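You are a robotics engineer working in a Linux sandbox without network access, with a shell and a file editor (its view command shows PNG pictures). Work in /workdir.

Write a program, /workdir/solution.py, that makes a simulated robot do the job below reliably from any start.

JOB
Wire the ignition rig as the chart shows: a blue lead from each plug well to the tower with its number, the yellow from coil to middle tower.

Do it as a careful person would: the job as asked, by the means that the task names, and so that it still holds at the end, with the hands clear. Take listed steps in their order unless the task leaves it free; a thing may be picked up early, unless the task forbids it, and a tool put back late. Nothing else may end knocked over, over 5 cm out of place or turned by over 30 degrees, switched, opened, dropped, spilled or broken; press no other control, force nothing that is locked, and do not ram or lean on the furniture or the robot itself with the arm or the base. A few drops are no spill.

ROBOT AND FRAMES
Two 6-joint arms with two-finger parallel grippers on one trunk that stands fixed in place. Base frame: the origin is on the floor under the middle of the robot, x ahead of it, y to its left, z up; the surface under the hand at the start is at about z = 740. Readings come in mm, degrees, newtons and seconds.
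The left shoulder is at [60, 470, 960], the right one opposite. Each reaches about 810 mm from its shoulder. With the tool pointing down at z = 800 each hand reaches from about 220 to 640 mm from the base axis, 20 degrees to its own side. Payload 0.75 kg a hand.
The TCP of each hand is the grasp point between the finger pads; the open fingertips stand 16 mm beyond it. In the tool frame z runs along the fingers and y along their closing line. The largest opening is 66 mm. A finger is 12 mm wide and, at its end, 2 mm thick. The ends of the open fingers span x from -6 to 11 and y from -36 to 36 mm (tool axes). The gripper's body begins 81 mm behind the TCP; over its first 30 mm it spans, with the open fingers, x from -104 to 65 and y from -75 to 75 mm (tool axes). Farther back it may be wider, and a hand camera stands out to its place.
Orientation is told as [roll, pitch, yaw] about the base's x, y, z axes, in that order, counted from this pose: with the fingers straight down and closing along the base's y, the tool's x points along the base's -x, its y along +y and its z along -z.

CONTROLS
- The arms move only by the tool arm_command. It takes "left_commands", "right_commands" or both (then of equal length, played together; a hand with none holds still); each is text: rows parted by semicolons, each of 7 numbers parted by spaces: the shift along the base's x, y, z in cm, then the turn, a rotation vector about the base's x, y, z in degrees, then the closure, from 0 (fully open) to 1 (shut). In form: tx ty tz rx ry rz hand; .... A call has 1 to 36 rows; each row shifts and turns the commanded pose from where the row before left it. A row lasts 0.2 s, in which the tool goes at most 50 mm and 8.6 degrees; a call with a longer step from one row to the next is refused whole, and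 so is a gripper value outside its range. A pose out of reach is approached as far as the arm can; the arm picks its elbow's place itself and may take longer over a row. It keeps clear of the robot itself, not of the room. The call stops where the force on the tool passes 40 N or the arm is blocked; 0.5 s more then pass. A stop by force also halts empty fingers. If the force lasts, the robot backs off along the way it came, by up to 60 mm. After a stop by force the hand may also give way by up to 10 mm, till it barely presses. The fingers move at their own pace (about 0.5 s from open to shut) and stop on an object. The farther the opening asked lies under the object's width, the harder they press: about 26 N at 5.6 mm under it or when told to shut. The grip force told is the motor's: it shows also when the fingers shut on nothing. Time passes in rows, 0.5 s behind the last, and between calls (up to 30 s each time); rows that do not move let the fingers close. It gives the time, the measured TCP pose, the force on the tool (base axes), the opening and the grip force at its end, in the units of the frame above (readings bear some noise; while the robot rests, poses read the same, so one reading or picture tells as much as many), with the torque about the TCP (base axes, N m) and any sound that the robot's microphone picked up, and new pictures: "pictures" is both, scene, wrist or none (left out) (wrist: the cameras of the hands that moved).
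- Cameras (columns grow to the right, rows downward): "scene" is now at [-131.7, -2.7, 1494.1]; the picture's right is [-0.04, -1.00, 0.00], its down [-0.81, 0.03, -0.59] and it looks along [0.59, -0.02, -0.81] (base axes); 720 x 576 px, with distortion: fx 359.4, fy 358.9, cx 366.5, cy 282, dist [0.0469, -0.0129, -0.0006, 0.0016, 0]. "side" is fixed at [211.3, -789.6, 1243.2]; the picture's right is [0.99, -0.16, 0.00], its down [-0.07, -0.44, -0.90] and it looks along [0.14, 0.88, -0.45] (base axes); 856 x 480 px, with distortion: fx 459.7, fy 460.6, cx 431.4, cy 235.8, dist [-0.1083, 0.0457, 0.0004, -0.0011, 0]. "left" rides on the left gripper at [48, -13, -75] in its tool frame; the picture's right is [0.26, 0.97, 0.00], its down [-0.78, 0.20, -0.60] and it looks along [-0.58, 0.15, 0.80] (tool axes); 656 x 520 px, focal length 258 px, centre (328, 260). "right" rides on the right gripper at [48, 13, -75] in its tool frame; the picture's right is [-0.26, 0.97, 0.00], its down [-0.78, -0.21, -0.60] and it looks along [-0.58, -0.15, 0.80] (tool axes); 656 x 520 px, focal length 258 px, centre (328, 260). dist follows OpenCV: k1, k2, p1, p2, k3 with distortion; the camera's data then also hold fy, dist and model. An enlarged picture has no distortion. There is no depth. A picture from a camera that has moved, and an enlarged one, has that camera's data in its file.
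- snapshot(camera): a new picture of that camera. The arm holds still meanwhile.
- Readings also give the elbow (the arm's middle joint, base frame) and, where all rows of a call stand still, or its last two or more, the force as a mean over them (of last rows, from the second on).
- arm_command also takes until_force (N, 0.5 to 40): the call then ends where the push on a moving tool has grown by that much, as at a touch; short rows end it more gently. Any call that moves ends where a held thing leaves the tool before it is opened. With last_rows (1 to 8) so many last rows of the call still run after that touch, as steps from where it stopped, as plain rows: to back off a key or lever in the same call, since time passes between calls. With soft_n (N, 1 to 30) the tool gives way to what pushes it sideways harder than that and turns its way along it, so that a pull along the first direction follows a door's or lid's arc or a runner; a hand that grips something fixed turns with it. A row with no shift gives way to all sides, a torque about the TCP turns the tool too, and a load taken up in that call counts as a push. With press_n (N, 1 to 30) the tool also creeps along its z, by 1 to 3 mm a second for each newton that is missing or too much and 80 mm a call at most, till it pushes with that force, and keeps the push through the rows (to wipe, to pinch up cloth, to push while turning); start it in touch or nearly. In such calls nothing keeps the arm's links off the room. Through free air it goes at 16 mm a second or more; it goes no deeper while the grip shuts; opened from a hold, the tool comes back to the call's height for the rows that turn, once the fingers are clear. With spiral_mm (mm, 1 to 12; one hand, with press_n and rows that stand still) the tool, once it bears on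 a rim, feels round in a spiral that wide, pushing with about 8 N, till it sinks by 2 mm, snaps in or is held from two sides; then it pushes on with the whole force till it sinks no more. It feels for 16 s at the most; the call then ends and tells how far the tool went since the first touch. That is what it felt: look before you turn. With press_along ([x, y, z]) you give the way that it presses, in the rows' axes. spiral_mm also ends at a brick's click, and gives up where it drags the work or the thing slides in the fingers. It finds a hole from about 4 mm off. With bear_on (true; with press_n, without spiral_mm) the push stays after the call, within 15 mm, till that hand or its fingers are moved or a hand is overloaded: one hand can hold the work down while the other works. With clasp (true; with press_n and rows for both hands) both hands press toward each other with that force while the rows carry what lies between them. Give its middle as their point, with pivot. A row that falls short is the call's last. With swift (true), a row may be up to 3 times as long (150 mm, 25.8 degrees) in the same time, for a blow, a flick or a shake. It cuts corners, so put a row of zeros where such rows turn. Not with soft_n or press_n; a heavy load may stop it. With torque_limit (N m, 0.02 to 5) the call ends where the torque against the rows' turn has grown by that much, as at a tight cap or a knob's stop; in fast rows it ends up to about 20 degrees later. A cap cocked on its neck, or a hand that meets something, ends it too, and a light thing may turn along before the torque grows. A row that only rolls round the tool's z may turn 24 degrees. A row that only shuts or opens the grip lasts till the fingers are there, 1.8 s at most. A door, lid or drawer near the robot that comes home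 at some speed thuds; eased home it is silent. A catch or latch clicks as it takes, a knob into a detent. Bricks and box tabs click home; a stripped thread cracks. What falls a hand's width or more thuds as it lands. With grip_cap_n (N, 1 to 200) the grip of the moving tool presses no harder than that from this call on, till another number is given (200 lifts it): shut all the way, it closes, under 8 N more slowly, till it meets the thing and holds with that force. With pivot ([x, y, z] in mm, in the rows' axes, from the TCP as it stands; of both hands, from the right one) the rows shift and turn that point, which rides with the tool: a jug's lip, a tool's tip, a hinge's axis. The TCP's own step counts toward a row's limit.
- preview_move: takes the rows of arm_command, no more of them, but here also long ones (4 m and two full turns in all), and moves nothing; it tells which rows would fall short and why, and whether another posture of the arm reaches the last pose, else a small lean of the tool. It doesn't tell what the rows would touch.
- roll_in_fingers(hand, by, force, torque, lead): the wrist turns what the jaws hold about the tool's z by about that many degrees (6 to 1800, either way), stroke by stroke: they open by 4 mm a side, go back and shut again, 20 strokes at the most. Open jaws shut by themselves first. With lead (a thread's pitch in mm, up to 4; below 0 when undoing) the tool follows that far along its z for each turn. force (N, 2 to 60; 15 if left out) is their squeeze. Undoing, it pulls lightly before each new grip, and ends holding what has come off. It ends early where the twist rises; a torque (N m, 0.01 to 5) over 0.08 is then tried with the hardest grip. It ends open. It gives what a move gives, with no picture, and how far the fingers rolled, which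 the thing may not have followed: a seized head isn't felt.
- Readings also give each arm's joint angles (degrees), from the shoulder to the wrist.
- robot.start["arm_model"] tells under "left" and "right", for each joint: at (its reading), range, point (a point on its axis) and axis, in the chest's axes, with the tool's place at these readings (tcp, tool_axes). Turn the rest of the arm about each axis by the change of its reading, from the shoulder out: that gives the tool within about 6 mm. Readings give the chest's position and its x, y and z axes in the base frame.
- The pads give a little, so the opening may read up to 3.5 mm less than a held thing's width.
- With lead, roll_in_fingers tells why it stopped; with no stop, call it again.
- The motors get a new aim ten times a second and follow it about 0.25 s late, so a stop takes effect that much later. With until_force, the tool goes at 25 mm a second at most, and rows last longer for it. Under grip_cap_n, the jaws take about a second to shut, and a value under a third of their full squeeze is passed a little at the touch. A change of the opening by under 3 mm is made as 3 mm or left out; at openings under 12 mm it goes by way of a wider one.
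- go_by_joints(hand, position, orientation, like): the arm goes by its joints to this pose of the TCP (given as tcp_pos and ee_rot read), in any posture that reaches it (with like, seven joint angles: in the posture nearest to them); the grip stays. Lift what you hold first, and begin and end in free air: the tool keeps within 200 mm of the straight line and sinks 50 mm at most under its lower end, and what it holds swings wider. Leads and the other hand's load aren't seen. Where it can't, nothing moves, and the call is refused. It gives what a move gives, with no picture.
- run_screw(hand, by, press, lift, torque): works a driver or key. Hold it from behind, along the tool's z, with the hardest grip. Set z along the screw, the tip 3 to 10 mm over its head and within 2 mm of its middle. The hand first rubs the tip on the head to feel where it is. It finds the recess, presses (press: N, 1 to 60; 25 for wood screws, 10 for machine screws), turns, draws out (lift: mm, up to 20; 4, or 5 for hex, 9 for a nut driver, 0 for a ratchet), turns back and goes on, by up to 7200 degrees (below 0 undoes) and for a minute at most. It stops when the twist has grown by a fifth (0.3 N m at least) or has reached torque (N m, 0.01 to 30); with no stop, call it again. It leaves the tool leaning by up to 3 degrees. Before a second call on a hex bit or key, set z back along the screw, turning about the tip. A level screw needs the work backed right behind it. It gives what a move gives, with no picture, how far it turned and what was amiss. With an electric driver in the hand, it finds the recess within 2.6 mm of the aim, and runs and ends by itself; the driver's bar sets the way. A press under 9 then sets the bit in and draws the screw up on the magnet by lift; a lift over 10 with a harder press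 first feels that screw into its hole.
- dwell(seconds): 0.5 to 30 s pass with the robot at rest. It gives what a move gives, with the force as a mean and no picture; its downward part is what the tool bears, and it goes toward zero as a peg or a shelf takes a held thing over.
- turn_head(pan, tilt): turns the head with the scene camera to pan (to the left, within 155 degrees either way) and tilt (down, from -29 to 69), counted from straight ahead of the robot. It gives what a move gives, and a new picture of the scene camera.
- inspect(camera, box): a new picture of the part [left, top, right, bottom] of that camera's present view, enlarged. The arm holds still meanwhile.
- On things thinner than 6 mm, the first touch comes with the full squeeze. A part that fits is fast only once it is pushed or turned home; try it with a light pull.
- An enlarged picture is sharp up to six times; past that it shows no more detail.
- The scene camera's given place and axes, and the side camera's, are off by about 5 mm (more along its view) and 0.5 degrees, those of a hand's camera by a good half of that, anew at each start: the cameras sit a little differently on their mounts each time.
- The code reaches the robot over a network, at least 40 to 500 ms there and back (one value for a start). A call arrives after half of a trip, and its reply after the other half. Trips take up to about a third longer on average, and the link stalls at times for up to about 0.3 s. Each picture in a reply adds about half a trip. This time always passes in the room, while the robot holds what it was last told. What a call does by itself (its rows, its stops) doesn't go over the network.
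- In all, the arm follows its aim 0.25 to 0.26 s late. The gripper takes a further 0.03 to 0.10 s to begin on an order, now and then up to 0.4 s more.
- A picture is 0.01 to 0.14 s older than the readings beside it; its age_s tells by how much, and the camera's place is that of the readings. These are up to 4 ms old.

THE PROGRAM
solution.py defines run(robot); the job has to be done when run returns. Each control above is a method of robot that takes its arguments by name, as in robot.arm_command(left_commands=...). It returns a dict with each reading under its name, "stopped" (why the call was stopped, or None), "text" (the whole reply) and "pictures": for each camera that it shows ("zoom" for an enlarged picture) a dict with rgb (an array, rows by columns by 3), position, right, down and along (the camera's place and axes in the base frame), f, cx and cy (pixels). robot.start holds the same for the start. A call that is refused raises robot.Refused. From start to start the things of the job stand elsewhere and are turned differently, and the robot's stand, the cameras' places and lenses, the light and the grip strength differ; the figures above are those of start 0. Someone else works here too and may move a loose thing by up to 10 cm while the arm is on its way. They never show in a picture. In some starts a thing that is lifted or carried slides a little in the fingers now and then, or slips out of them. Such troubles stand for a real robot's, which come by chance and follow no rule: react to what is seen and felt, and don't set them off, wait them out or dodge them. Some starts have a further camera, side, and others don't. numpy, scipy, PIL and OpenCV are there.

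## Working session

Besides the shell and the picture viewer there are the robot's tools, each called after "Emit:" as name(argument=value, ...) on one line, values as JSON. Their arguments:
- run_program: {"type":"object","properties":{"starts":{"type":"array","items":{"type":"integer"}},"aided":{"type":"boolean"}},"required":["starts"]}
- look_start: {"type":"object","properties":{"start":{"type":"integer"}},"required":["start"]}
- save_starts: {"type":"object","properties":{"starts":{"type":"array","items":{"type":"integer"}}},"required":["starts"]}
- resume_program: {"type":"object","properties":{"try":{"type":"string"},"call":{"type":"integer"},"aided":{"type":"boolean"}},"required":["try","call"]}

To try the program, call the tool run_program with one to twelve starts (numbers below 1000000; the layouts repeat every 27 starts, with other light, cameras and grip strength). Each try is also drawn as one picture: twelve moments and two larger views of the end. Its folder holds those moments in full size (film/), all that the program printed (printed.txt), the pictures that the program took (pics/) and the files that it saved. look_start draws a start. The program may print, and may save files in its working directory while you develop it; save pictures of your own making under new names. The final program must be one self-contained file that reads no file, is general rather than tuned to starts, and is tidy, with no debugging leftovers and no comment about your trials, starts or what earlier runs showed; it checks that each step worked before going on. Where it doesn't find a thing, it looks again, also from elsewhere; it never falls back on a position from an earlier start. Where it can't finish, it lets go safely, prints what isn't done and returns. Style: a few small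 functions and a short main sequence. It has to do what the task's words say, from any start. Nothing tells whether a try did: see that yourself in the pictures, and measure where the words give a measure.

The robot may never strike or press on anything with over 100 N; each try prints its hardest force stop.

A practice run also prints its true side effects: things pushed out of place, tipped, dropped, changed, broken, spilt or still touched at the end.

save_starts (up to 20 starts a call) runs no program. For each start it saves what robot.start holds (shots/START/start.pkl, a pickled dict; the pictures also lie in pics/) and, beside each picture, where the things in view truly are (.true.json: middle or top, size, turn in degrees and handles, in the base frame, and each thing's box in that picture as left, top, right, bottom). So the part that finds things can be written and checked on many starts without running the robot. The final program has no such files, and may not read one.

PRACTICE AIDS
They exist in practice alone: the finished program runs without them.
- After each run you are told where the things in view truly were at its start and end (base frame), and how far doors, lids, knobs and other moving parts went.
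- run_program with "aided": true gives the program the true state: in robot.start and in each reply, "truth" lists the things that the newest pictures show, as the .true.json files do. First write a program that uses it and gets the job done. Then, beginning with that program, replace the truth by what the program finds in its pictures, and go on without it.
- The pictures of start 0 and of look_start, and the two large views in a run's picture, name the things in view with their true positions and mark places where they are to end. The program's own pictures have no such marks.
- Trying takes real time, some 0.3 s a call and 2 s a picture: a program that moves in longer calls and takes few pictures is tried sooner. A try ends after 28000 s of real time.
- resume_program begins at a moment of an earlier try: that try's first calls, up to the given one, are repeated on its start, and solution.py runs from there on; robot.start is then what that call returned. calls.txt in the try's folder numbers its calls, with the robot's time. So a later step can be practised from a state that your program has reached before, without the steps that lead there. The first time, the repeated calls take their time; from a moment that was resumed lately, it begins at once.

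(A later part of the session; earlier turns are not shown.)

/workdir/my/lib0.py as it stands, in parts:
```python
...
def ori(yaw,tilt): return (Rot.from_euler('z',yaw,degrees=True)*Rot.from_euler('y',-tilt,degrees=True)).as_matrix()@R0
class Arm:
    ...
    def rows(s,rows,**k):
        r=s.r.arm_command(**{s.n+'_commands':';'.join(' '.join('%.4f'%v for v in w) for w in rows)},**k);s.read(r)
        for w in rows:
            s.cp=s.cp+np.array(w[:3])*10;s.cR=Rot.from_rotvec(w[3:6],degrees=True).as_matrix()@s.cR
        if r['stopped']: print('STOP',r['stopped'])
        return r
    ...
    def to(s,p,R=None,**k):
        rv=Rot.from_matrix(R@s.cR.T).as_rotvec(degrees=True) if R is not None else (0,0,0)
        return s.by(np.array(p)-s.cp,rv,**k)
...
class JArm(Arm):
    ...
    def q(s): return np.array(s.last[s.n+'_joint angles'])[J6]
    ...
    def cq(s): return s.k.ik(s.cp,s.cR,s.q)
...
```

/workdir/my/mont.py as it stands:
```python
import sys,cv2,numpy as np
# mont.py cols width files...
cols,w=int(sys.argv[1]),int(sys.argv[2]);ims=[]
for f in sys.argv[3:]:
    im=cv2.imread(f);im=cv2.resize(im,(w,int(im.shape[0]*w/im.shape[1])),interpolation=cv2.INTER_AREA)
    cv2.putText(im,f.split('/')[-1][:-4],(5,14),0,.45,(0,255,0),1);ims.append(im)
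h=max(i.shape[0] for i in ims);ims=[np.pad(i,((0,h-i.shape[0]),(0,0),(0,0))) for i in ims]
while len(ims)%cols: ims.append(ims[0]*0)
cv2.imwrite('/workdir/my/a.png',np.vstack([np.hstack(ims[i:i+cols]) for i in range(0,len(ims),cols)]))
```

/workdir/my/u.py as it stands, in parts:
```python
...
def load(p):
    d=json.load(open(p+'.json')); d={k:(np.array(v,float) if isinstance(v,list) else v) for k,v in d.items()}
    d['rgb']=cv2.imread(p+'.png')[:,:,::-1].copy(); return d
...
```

Emit:
run_program(starts=[0], aided=true)

```text
start 0: the program ran to its end; ended at 190 s after 173 calls; force stops 2, the hardest at 61 N; side effects: ign lead3 a is still touched; picture: runs/004_start0/film.png
truly, at the start (base frame, mm): ignition lead middle [224.0, -18.0, 745.0]; plug boot middle [223.0, 237.0, 749.0], turned -176.0 degrees; tower boot middle [225.0, -268.0, 748.0], turned 0.0 degrees; ignition lead middle [284.0, 75.0, 745.0]; plug boot middle [302.0, 330.0, 749.0], turned 180.0 degrees; tower boot middle [266.0, -174.0, 748.0], turned -5.0 degrees; ignition lead middle [296.0, -64.0, 745.0]; plug boot middle [316.0, 191.0, 749.0], turned 179.0 degrees; tower boot middle [277.0, -313.0, 748.0], turned -5.0 degrees; ignition lead middle [443.0, 66.0, 745.0]; plug boot middle [421.0, 320.0, 749.0], turned -173.0 degrees; tower boot middle [457.0, -183.0, 748.0], turned 158.0 degrees; coil lead middle [389.0, -48.0, 745.0]; tower boot middle [334.0, 112.0, 748.0], turned -159.0 degrees; tower boot middle [425.0, -213.0, 748.0], turned 9.0 degrees; flange nut middle [385.0, 380.0, 746.0], turned -90.0 degrees
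truly, at the end (base frame, mm): ignition lead middle [224.0, -18.0, 745.0]; plug boot middle [223.0, 237.0, 749.0], turned -176.0 degrees; tower boot middle [225.0, -268.0, 748.0], turned 0.0 degrees; ignition lead middle [284.0, 75.0, 745.0]; plug boot middle [302.0, 330.0, 749.0], turned 180.0 degrees; tower boot middle [266.0, -174.0, 748.0], turned -5.0 degrees; ignition lead middle [296.0, -64.0, 745.0]; plug boot middle [316.0, 191.0, 749.0], turned 176.0 degrees; tower boot middle [277.0, -313.0, 748.0], turned -4.0 degrees; ignition lead middle [356.0, -3.0, 762.0]; plug boot middle [422.0, 138.0, 807.0], turned 64.0 degrees; tower boot middle [468.0, -206.0, 749.0], turned -142.0 degrees; coil lead middle [378.0, -52.0, 745.0]; tower boot middle [335.0, 112.0, 749.0], turned 15.0 degrees; tower boot middle [425.0, -214.0, 748.0], turned -163.0 degrees; flange nut middle [385.0, 380.0, 746.0], turned -90.0 degrees
STOP stopped in row 4 (right hand): the force on the tool passed its limit at 41 N (the readings are from after the stop); the commanded pose is now the measured one
down 20 p [ 450.3 -172.1  815. ] err [-6.7  7.9 47. ] dq [1.56, -5.05, 0.35, -0.81, 4.4, 2.64] F [-3.9 -1.7  6.3] gap 37.5 0.1 
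down 10 p [ 450.2 -171.2  814.5] err [-6.8  8.8 56.5] dq [1.66, -6.17, 0.57, -0.64, 5.03, 2.7] F [-9.9 -4.6 10.8] gap 37.8 0.1 
down 5 p [ 450.5 -170.5  814.1] err [-6.5  9.5 61.1] dq [1.66, -6.74, 0.66, -0.61, 5.29, 3.04] F [-14.4  -7.4  11.6] gap 37.5 0.1 
down 0 p [ 450.8 -169.7  813.3] err [-6.2 10.3 65.3] dq [1.76, -7.32, 0.87, -0.58, 5.33, 3.58] F [-16.4  -9.9  16.1] gap 37.0 0.1 
down -5 p [ 450.8 -168.5  812.4] err [-6.2 11.5 69.4] dq [1.76, -7.91, 1.1, -0.64, 5.37, 4.32] F [-18.   -9.5  21.4] gap 36.7 0.1 
down -10 p [ 451.1 -167.8  811.7] err [-5.9 12.2 73.7] dq [1.86, -8.52, 1.36, -0.6, 5.39, 4.87] F [-21.6 -11.2  27.4] gap 36.5 0.0 
shut p [ 453.6 -167.3  811.4] err [-3.4 12.7 73.4] dq [1.86, -8.42, 1.36, -1.2, 4.79, 5.27] F [-17.   -8.4  24.9] gap 0.0 19.7 
(array([ 458., -171.,  749.]), array([  4., -28.,   1.]), 91)
up p [ 448.8 -175.2  849.8] err [-8.2  4.8 31.8] dq [1.46, -2.43, -1.31, -1.08, 5.04, 1.28] F [-1.3  0.1 -2.6] gap 0.0 19.4 
(array([ 458., -171.,  749.]), array([  4., -28.,   1.]), 91)
front p [414.9 157.5 803.3] err [-10.1   6.5  -2.7] dq [1.55, -0.53, 2.15, -4.25, 1.31, 2.85] F [ 2.5 -3.3 -2.7] gap 11.6 26.3 
(array([421., 140., 798.]), array([32., -3.,  2.]), 95)
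front p [429.8 -92.6 836. ] err [-5.2  5.4 36. ] dq [0.19, -3.73, -1.69, 5.24, 4.72, -3.61] F [ 3.7  5.7 -1.4] gap 0.0 19.2 
(array([ 469., -205.,  749.]), array([ 13., -25.,   0.]), 90)
clock: 189.6
left_tcp_pos: [415.5, 155.7, 812.1]
left_ee_rot: [2.6, -26.5, -2.9]
left_force: [0.4, -0.1, 0.8]
left_wrist_torque: [0.08, 0.01, 0.02]
left_finger_gap: 11.6
left_grip_force: 26.1
left_joint angles: [50.2, 28.5, 0.0, 104.4, -37.1, 36.3, 76.2]
left_elbow: [185.0, 320.1, 1195.0]
right_tcp_pos: [429.3, -91.2, 845.8]
right_ee_rot: [2.3, -23.7, -1.9]
right_force: [0.4, 1.2, 0.0]
right_wrist_torque: [-0.09, 0.07, -0.05]
right_finger_gap: 0.0
right_grip_force: 19.3
right_joint angles: [52.2, 32.9, 0.0, 87.3, -24.6, 46.2, 68.6]
right_elbow: [189.9, -301.9, 1180.0]
right joints allow a turn about the tool's z of: [100.0, -240.0]
chest position: [0.1, -0.1, 960.1]
chest axes: [[1.0, 0.0, 0.0], [0.0, 1.0, 0.0], [0.0, 0.0, 1.0]]
head pan, tilt: [-2.1, 53.9]
stops so far: 2, the hardest at 61 N
```

```bash
cd /workdir; head -14 runs/004_start0/printed.txt | sed 's/  */ /g'; python3 my/mont.py 4 400 $(ls runs/004_start0/pics/*.png | grep -v 000_ | grep -v scene); ls runs/004_start0 runs/004_start0/film
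```

```text
above p [418.7 318.5 797.9] err [-2.3 2.5 3.9] dq [0.46, -0.7, 0.8, -1.14, 0.54, 0.11] F [-3.2 2.2 0.2] gap 40.0 0.0 
down 20 p [416.8 318.6 773.8] err [-4.2 2.6 4.8] dq [0.46, -0.64, 0.66, -0.76, 1.19, 0.38] F [-3.2 2.1 2.5] gap 40.0 0.1 
down 10 p [417. 318.6 763.8] err [-4. 2.6 4.8] dq [0.46, -0.68, 0.65, -0.71, 1.15, 0.35] F [-2.7 2.5 2.2] gap 40.0 0.0 
down 5 p [416.8 318.9 758.9] err [-4.2 2.9 4.9] dq [0.46, -0.67, 0.72, -0.69, 1.22, 0.39] F [-2.6 2.2 1.6] gap 40.0 0.0 
down 0 p [417.2 318.8 758. ] err [-3.8 2.8 9. ] dq [0.46, -1.26, 0.81, -0.76, 1.58, 0.23] F [-5.7 2.4 9.6] gap 40.5 1.4 
down -5 p [417.7 318.8 757.9] err [-3.3 2.8 13.9] dq [0.46, -1.86, 0.81, -0.83, 2.14, -0.13] F [-9.8 3. 21. ] gap 41.3 2.6 
down -10 p [418.3 318.8 757.4] err [-2.7 2.8 18.4] dq [0.46, -2.56, 0.83, -0.8, 2.68, -0.69] F [-15.2 6.9 30.9] gap 42.1 5.3 
STOP stopped in row 1 (left hand): the force on the tool passed its limit at 61 N (the readings are from after the stop); the commanded pose is now the measured one
shut p [419.1 317.3 757.6] err [-1.9 1.3 18.6] dq [1.36, -2.26, 0.93, -2.6, 2.68, -0.89] F [1.9 0.5 8.8] gap 35.1 0.1 
(array([419., 319., 749.]), array([-1., 33., 0.]), 90)
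up p [411. 319.2 826.2] err [-10. 3.2 7.2] dq [0.96, -0.37, 0.03, -0.55, 3.7, -1.65] F [-0.1 1. -3.3] gap 11.6 26.0 
(array([417., 323., 819.]), array([ 0., 33., 0.]), 91)
above p [ 451.5 -173.9 815.3] err [-5.5 6.1 22.3] dq [1.46, -2.52, 0.58, -1.06, 1.68, 1.73] F [-25.8 -12.2 21.2] gap 37.3 0.1 
STOP stopped in row 4 (right hand): the force on the tool passed its limit at 41 N (the readings are from after the stop); the commanded pose is now the measured one
runs/004_start0:
calls.txt
film
film.png
log.pkl
pics
printed.txt
solution.py

runs/004_start0/film:
00_0s.png
01_14s.png
02_28s.png
03_39s.png
04_54s.png
05_69s.png
06_86s.png
07_103s.png
08_122s.png
09_144s.png
10_169s.png
11_190s.png
```

View /workdir/my/a.png

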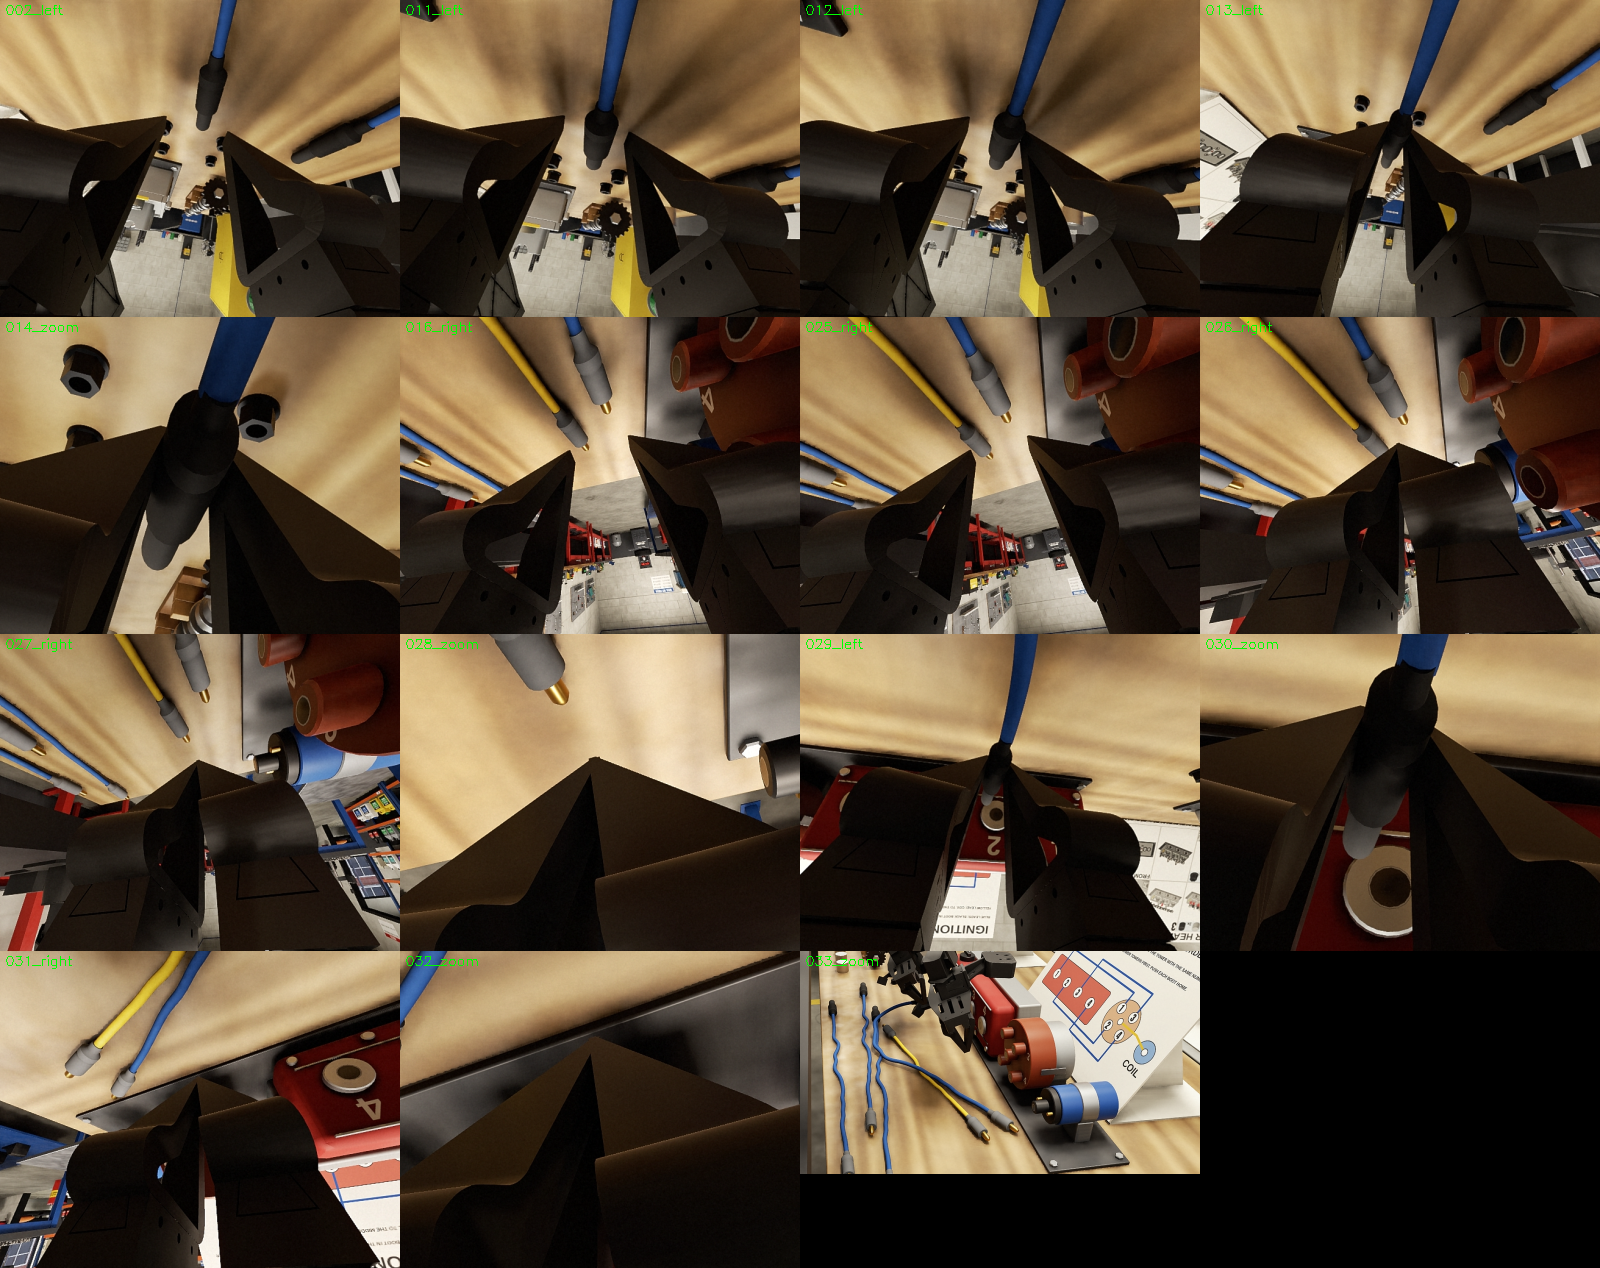

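```bash
cd /workdir; python3 -c "
import pickle,numpy as np
np.set_printoptions(precision=1,suppress=True,linewidth=200)
L=pickle.load(open('runs/004_start0/log.pkl','rb'))
print('fk err',np.abs([l['fk']-l['p'] for l in L]).max(0), np.std([l['fk']-l['p'] for l in L[-72:]],0)*10)
for S in (L[-144:-72],L[-72:]):
  for j in range(6):
    s=S[j*12:j*12+12];q=np.array([l['q'] for l in s]);cq=np.array([l['cq'] for l in s])
    tau=np.array([l['J'][:3].T@l['F']*180/np.pi/1000+l['J'][3:].T@l['T'] for l in s])
    k=np.polyfit((q-cq)[:,j],tau[:,j],1)
    print(j,'cmd',cq[:,j]-cq[-1,j],'\n  q  ',q[:,j]-q[0,j],'kp %.1f Nm/rad'%(k[0]*57.3),'\n  dq ',tau[:,j]/k[0],'other',np.ptp(q,axis=0))
"; python3 -c "import matplotlib; print(matplotlib.__version__)"; python3 -c "import mujoco"; python3 -c "import sklearn"; python3 -c "import skimage"; which gcc
```

```text
fk err [0.6 0.8 0.6] [2.7 2.7 2.5]
0 cmd [ 0.3  0.6  0.9  0.6  0.3 -0.  -0.3 -0.6 -0.9 -0.6 -0.3  0. ] 
  q   [ 0.   0.3  0.5  0.6  0.2 -0.2 -0.4 -0.8 -1.  -1.1 -1.  -0.5] kp 50.8 Nm/rad 
  dq  [ 0.1 -0.2 -0.7  0.5  0.7  0.5  0.3  0.5  0.4  0.   0.   0.4] other [1.7 0.  0.3 0.6 0.3 0.9]
1 cmd [ 0.6  1.2  1.8  1.2  0.6 -0.  -0.6 -1.2 -1.8 -1.2 -0.6  0. ] 
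  q   [ 0.   0.   0.   0.   0.   0.  -0.3 -0.8 -1.3 -1.3 -1.3 -1.3] kp 34.1 Nm/rad 
  dq  [ 0.7 -0.9 -0.4 -0.9  0.7  0.4  1.4  1.4  1.4  2.3 -1.1  0.8] other [0.  1.3 0.2 0.5 0.4 0.6]
2 cmd [ 0.3  0.6  0.9  0.6  0.3  0.  -0.3 -0.6 -0.9 -0.6 -0.3  0. ] 
  q   [ 0.   0.3  0.7  0.7  0.3  0.2 -0.1 -0.5 -0.7 -0.7 -0.7 -0.5] kp 237.6 Nm/rad 
  dq  [-0.1 -0.2 -0.3  0.1  0.3  0.5  0.3  0.4  0.2 -0.2 -0.3 -0.3] other [0.  0.  1.4 0.6 0.2 1. ]
3 cmd [ 0.5  1.   1.5  1.   0.5 -0.  -0.5 -1.  -1.5 -1.  -0.5  0. ] 
  q   [ 0.   1.   1.   1.3  0.5  0.3 -0.2 -1.  -1.5 -1.5 -0.4 -0.2] kp 6.5 Nm/rad 
  dq  [-1.3 -0.9 -0.8  0.5 -1.4 -0.6 -1.  -0.1 -1.4 -1.8 -0.5  0.1] other [0.  0.  0.2 2.8 0.2 0.4]
4 cmd [ 0.4  0.8  1.2  0.8  0.4  0.  -0.4 -0.8 -1.2 -0.8 -0.4  0. ] 
  q   [ 0.   0.5  1.1  1.   0.7  0.  -0.2 -0.3 -1.  -0.7 -0.7 -0.1] kp 19.4 Nm/rad 
  dq  [ 0.1 -1.2 -0.3  0.3  0.5 -0.8 -0.3  0.7 -0.   1.1 -0.1  1.1] other [0.  0.  0.  0.6 2.1 0.8]
5 cmd [ 0.5  1.   1.5  1.   0.5  0.  -0.5 -1.  -1.5 -1.  -0.5  0. ] 
  q   [ 0.   0.   0.5  0.3  0.3 -0.8 -0.8 -1.5 -2.2 -1.7 -0.7 -0.7] kp 6.5 Nm/rad 
  dq  [ 0.5 -0.1 -0.2 -0.1  0.5  0.1  0.8  0.5  0.3  0.6  0.6  0.2] other [0.  0.  0.  0.6 0.3 2.7]
0 cmd [ 0.3  0.6  0.9  0.6  0.3  0.  -0.3 -0.6 -0.9 -0.6 -0.3  0. ] 
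  q   [ 0.   0.3  0.6  0.6  0.2 -0.1 -0.3 -0.6 -0.8 -0.8 -0.6 -0.3] kp -1.6 Nm/rad 
  dq  [-12.7   6.   -7.4 -12.8  -8.2 -14.   -0.9   1.4  -2.    2.9  -2.9  -8.5] other [1.4 0.  0.1 0.  0.1 0.3]
1 cmd [ 0.6  1.2  1.8  1.2  0.6  0.  -0.6 -1.2 -1.8 -1.2 -0.6  0. ] 
  q   [ 0.   0.   0.   0.   0.   0.  -0.4 -0.7 -1.2 -1.2 -1.2 -1.2] kp 45.8 Nm/rad 
  dq  [-0.3 -0.3 -0.4  0.4  0.3  1.   1.2  1.8  1.7  1.7  0.3 -0.2] other [0.2 1.2 0.4 0.4 0.6 0.5]
2 cmd [ 0.3  0.6  0.9  0.6  0.3 -0.  -0.3 -0.6 -0.9 -0.6 -0.3  0. ] 
  q   [ 0.   0.4  0.4  0.4  0.4 -0.2 -0.2 -0.6 -0.8 -0.8 -0.8 -0.6] kp 229.5 Nm/rad 
  dq  [-0.4  0.1 -0.2  0.2  0.4  0.4  0.4  0.5  0.4  0.2 -0.2 -0.1] other [0.1 0.  1.2 0.4 0.5 0.6]
3 cmd [ 0.5  1.   1.5  1.   0.5 -0.  -0.5 -1.  -1.5 -1.  -0.5  0. ] 
  q   [ 0.   0.8  1.2  0.9  0.7  0.4 -0.5 -0.5 -1.4 -1.  -0.5 -0.2] kp 9.6 Nm/rad 
  dq  [-0.5 -0.5 -1.  -0.7 -0.3  1.  -0.2 -0.1  0.1  0.3 -0.2  0.5] other [0.  0.  0.1 2.6 0.4 0.4]
4 cmd [ 0.4  0.8  1.2  0.8  0.4 -0.  -0.4 -0.8 -1.2 -0.8 -0.4  0. ] 
  q   [ 0.   0.3  0.8  1.   0.4  0.1 -0.2 -0.8 -1.4 -0.8 -0.8 -0.3] kp 47.8 Nm/rad 
  dq  [-0.7 -0.6 -1.1  0.2 -0.6 -0.1 -0.4 -0.4 -0.8  0.3 -0.3 -0.6] other [0.  0.  0.2 0.5 2.4 0.7]
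5 cmd [ 0.5  1.   1.5  1.   0.5 -0.  -0.5 -1.  -1.5 -1.  -0.5  0. ] 
  q   [ 0.   0.5  0.8  0.8  0.  -0.1 -0.5 -0.7 -2.1 -1.7 -1.1 -0.6] kp 4.4 Nm/rad 
  dq  [-0.4  0.1 -0.   0.1 -0.1  0.1  0.7  0.9 -0.8 -0.1  0.1  0.1] other [0.  0.  0.  0.6 0.4 2.9]Traceback (most recent call last):
  File "<string>", line 1, in <module>
    import matplotlib; print(matplotlib.__version__)
    ^^^^^^^^^^^^^^^^^
ModuleNotFoundError: No module named 'matplotlib'
Traceback (most recent call last):
  File "<string>", line 1, in <module>
    import sklearn
ModuleNotFoundError: No module named 'sklearn'
Traceback (most recent call last):
  File "<string>", line 1, in <module>
    import skimage
ModuleNotFoundError: No module named 'skimage'
which: no gcc in (/usr/local/sbin:/usr/local/bin:/usr/sbin:/usr/bin:/sbin:/bin)
```

```bash
cd /workdir
sed -i "s/        if r\['stopped'\]: print('STOP',r\['stopped'\])/        if r['stopped']:\n            print('STOP',r['stopped']);s.cp=s.p.copy();s.cR=s.R.copy()/" my/lib0.py
cat my/lib0.py - > solution.py <<'EOF'
def run(robot):
    R=JArm(robot,'right');L=JArm(robot,'left');D=[]
    L.to([330,400,1000]);R.to([330,-400,1000])
    Z=[robot.inspect(camera='scene',box=b)['pictures']['zoom'] for b in ([170,130,400,330],[330,130,560,330])]
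    for A,s in ((L,1),(R,-1)):
        for x,y,z,yaw,t in [(330,260,960,0,10),(330,120,940,0,25),(380,60,860,0,25),(420,60,820,0,25),(420,130,820,0,25),(420,230,820,0,25),(400,200,860,0,10),(380,180,880,20,25),(380,180,880,45,25),(380,200,880,65,25),(380,230,860,90,25),(380,230,810,90,25),(290,230,830,90,25),(290,280,900,90,5),(300,220,920,60,0),(300,180,920,30,0),(320,150,920,0,0),(350,220,900,-25,20),(350,250,900,-50,25),(350,150,880,-80,25)]:
            r=A.to([x,s*y,z],ori(s*yaw,t),pictures='wrist')
            D.append(dict(n=A.n,q=A.q,cq=A.cq,p=A.p,R=A.R,pic=r['pictures'][A.n]))
        A.to([330,s*400,1000],ori(0,0))
    pickle.dump(dict(D=D,Z=Z,start=robot.start),open('sweep.pkl','wb'))
EOF
```

```text
(no output)
```

Emit:
run_program(starts=[2,3,6], aided=true)

```text
start 2: the program ran to its end; ended at 71 s after 46 calls; force stops 0; side effects: none; picture: runs/005_start2/film.png
truly, at the start (base frame, mm): ignition lead middle [233.0, -62.0, 745.0]; plug boot middle [227.0, 193.0, 749.0], turned -175.0 degrees; tower boot middle [239.0, -311.0, 748.0], turned 1.0 degrees; ignition lead middle [285.0, -57.0, 745.0]; plug boot middle [294.0, 198.0, 749.0], turned -178.0 degrees; tower boot middle [276.0, -306.0, 748.0], turned -3.0 degrees; ignition lead middle [335.0, -54.0, 745.0]; plug boot middle [340.0, 201.0, 749.0], turned -178.0 degrees; tower boot middle [329.0, -303.0, 748.0], turned -2.0 degrees; ignition lead middle [373.0, -13.0, 745.0]; plug boot middle [378.0, 242.0, 749.0], turned -177.0 degrees; tower boot middle [368.0, -262.0, 748.0], turned -2.0 degrees; coil lead middle [414.0, -13.0, 745.0]; tower boot middle [410.0, 156.0, 748.0], turned 2.0 degrees; tower boot middle [419.0, -183.0, 748.0], turned -178.0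 degrees; flange nut middle [385.0, 330.0, 746.0], turned -90.0 degrees
truly, at the end (base frame, mm): ignition lead middle [233.0, -62.0, 745.0]; plug boot middle [227.0, 193.0, 749.0], turned -175.0 degrees; tower boot middle [239.0, -311.0, 748.0], turned 1.0 degrees; ignition lead middle [285.0, -57.0, 745.0]; plug boot middle [294.0, 198.0, 749.0], turned -178.0 degrees; tower boot middle [276.0, -306.0, 748.0], turned -3.0 degrees; ignition lead middle [335.0, -54.0, 745.0]; plug boot middle [340.0, 201.0, 749.0], turned -178.0 degrees; tower boot middle [329.0, -303.0, 748.0], turned -2.0 degrees; ignition lead middle [373.0, -13.0, 745.0]; plug boot middle [378.0, 242.0, 749.0], turned -177.0 degrees; tower boot middle [368.0, -262.0, 748.0], turned -2.0 degrees; coil lead middle [414.0, -13.0, 745.0]; tower boot middle [410.0, 156.0, 748.0], turned 2.0 degrees; tower boot middle [419.0, -183.0, 748.0], turned -178.0 degrees; large tappet middle [260.0, 435.0, 754.0], turned -90.0 degrees

start 3: the program ran to its end; ended at 70 s after 46 calls; force stops 0; side effects: none; picture: runs/005_start3/film.png
truly, at the start (base frame, mm): ignition lead middle [234.0, -16.0, 745.0]; plug boot middle [232.0, 239.0, 749.0], turned -176.0 degrees; tower boot middle [236.0, -265.0, 748.0], turned 0.0 degrees; ignition lead middle [290.0, 10.0, 745.0]; plug boot middle [288.0, 265.0, 749.0], turned -176.0 degrees; tower boot middle [291.0, -239.0, 748.0], turned 0.0 degrees; ignition lead middle [336.0, -2.0, 745.0]; plug boot middle [337.0, 253.0, 749.0], turned -176.0 degrees; tower boot middle [335.0, -251.0, 748.0], turned -1.0 degrees; ignition lead middle [386.0, -31.0, 745.0]; plug boot middle [387.0, 224.0, 749.0], turned -177.0 degrees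; tower boot middle [384.0, -280.0, 748.0], turned -1.0 degrees; coil lead middle [460.0, -93.0, 745.0]; tower boot middle [454.0, 76.0, 748.0], turned 2.0 degrees; tower boot middle [466.0, -263.0, 748.0], turned -178.0 degrees; flange nut middle [385.0, 380.0, 746.0], turned -90.0 degrees
truly, at the end (base frame, mm): ignition lead middle [234.0, -16.0, 745.0]; plug boot middle [232.0, 239.0, 749.0], turned -176.0 degrees; tower boot middle [236.0, -265.0, 748.0], turned 0.0 degrees; ignition lead middle [290.0, 10.0, 745.0]; plug boot middle [288.0, 265.0, 749.0], turned -176.0 degrees; tower boot middle [291.0, -239.0, 748.0], turned 0.0 degrees; ignition lead middle [336.0, -2.0, 745.0]; plug boot middle [337.0, 253.0, 749.0], turned -176.0 degrees; tower boot middle [335.0, -251.0, 748.0], turned -1.0 degrees; ignition lead middle [386.0, -31.0, 745.0]; plug boot middle [387.0, 224.0, 749.0], turned -177.0 degrees; tower boot middle [384.0, -280.0, 748.0], turned -1.0 degrees; coil lead middle [460.0, -93.0, 745.0]; tower boot middle [454.0, 76.0, 748.0], turned 2.0 degrees; tower boot middle [466.0, -263.0, 748.0], turned -178.0 degrees; flange nut middle [385.0, 380.0, 746.0], turned -90.0 degrees

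start 6: the program ran to its end; ended at 73 s after 46 calls; force stops 0; side effects: none; picture: runs/005_start6/film.png
truly, at the start (base frame, mm): ignition lead middle [251.0, -33.0, 745.0]; plug boot middle [250.0, 222.0, 749.0], turned -176.0 degrees; tower boot middle [251.0, -283.0, 748.0], turned -1.0 degrees; ignition lead middle [298.0, 6.0, 745.0]; plug boot middle [297.0, 261.0, 749.0], turned -176.0 degrees; tower boot middle [299.0, -244.0, 748.0], turned 0.0 degrees; ignition lead middle [342.0, -36.0, 745.0]; plug boot middle [342.0, 219.0, 749.0], turned -176.0 degrees; tower boot middle [343.0, -285.0, 748.0], turned -1.0 degrees; ignition lead middle [412.0, 0.0, 747.0]; plug boot middle [474.0, 247.0, 749.0], turned 162.0 degrees; tower boot middle [384.0, -247.0, 748.0], turned -2.0 degrees; coil lead middle [408.0, 70.0, 745.0]; tower boot middle [363.0, 232.0, 748.0], turned 12.0 degrees; tower boot middle [476.0, -85.0, 748.0], turned -153.0 degrees
truly, at the end (base frame, mm): ignition lead middle [251.0, -33.0, 745.0]; plug boot middle [250.0, 222.0, 749.0], turned -176.0 degrees; tower boot middle [251.0, -283.0, 748.0], turned -1.0 degrees; ignition lead middle [298.0, 6.0, 745.0]; plug boot middle [297.0, 261.0, 749.0], turned -176.0 degrees; tower boot middle [299.0, -244.0, 748.0], turned 0.0 degrees; ignition lead middle [342.0, -36.0, 745.0]; plug boot middle [342.0, 219.0, 749.0], turned -176.0 degrees; tower boot middle [343.0, -285.0, 748.0], turned -1.0 degrees; ignition lead middle [412.0, 0.0, 747.0]; plug boot middle [474.0, 247.0, 749.0], turned 162.0 degrees; tower boot middle [384.0, -247.0, 748.0], turned -2.0 degrees; coil lead middle [408.0, 70.0, 745.0]; tower boot middle [363.0, 232.0, 748.0],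 turned 12.0 degrees; tower boot middle [476.0, -85.0, 748.0], turned -153.0 degrees; flange nut middle [385.0, 380.0, 746.0], turned -90.0 degrees
```

```bash
cd /workdir; ls runs; python3 my/mont.py 6 260 $(ls runs/*_start3/pics/*.png | grep -v 000_ | grep -v scene | head -42)
```

```text
002_start0
003_start0
004_start0
005_start2
005_start3
005_start6
```

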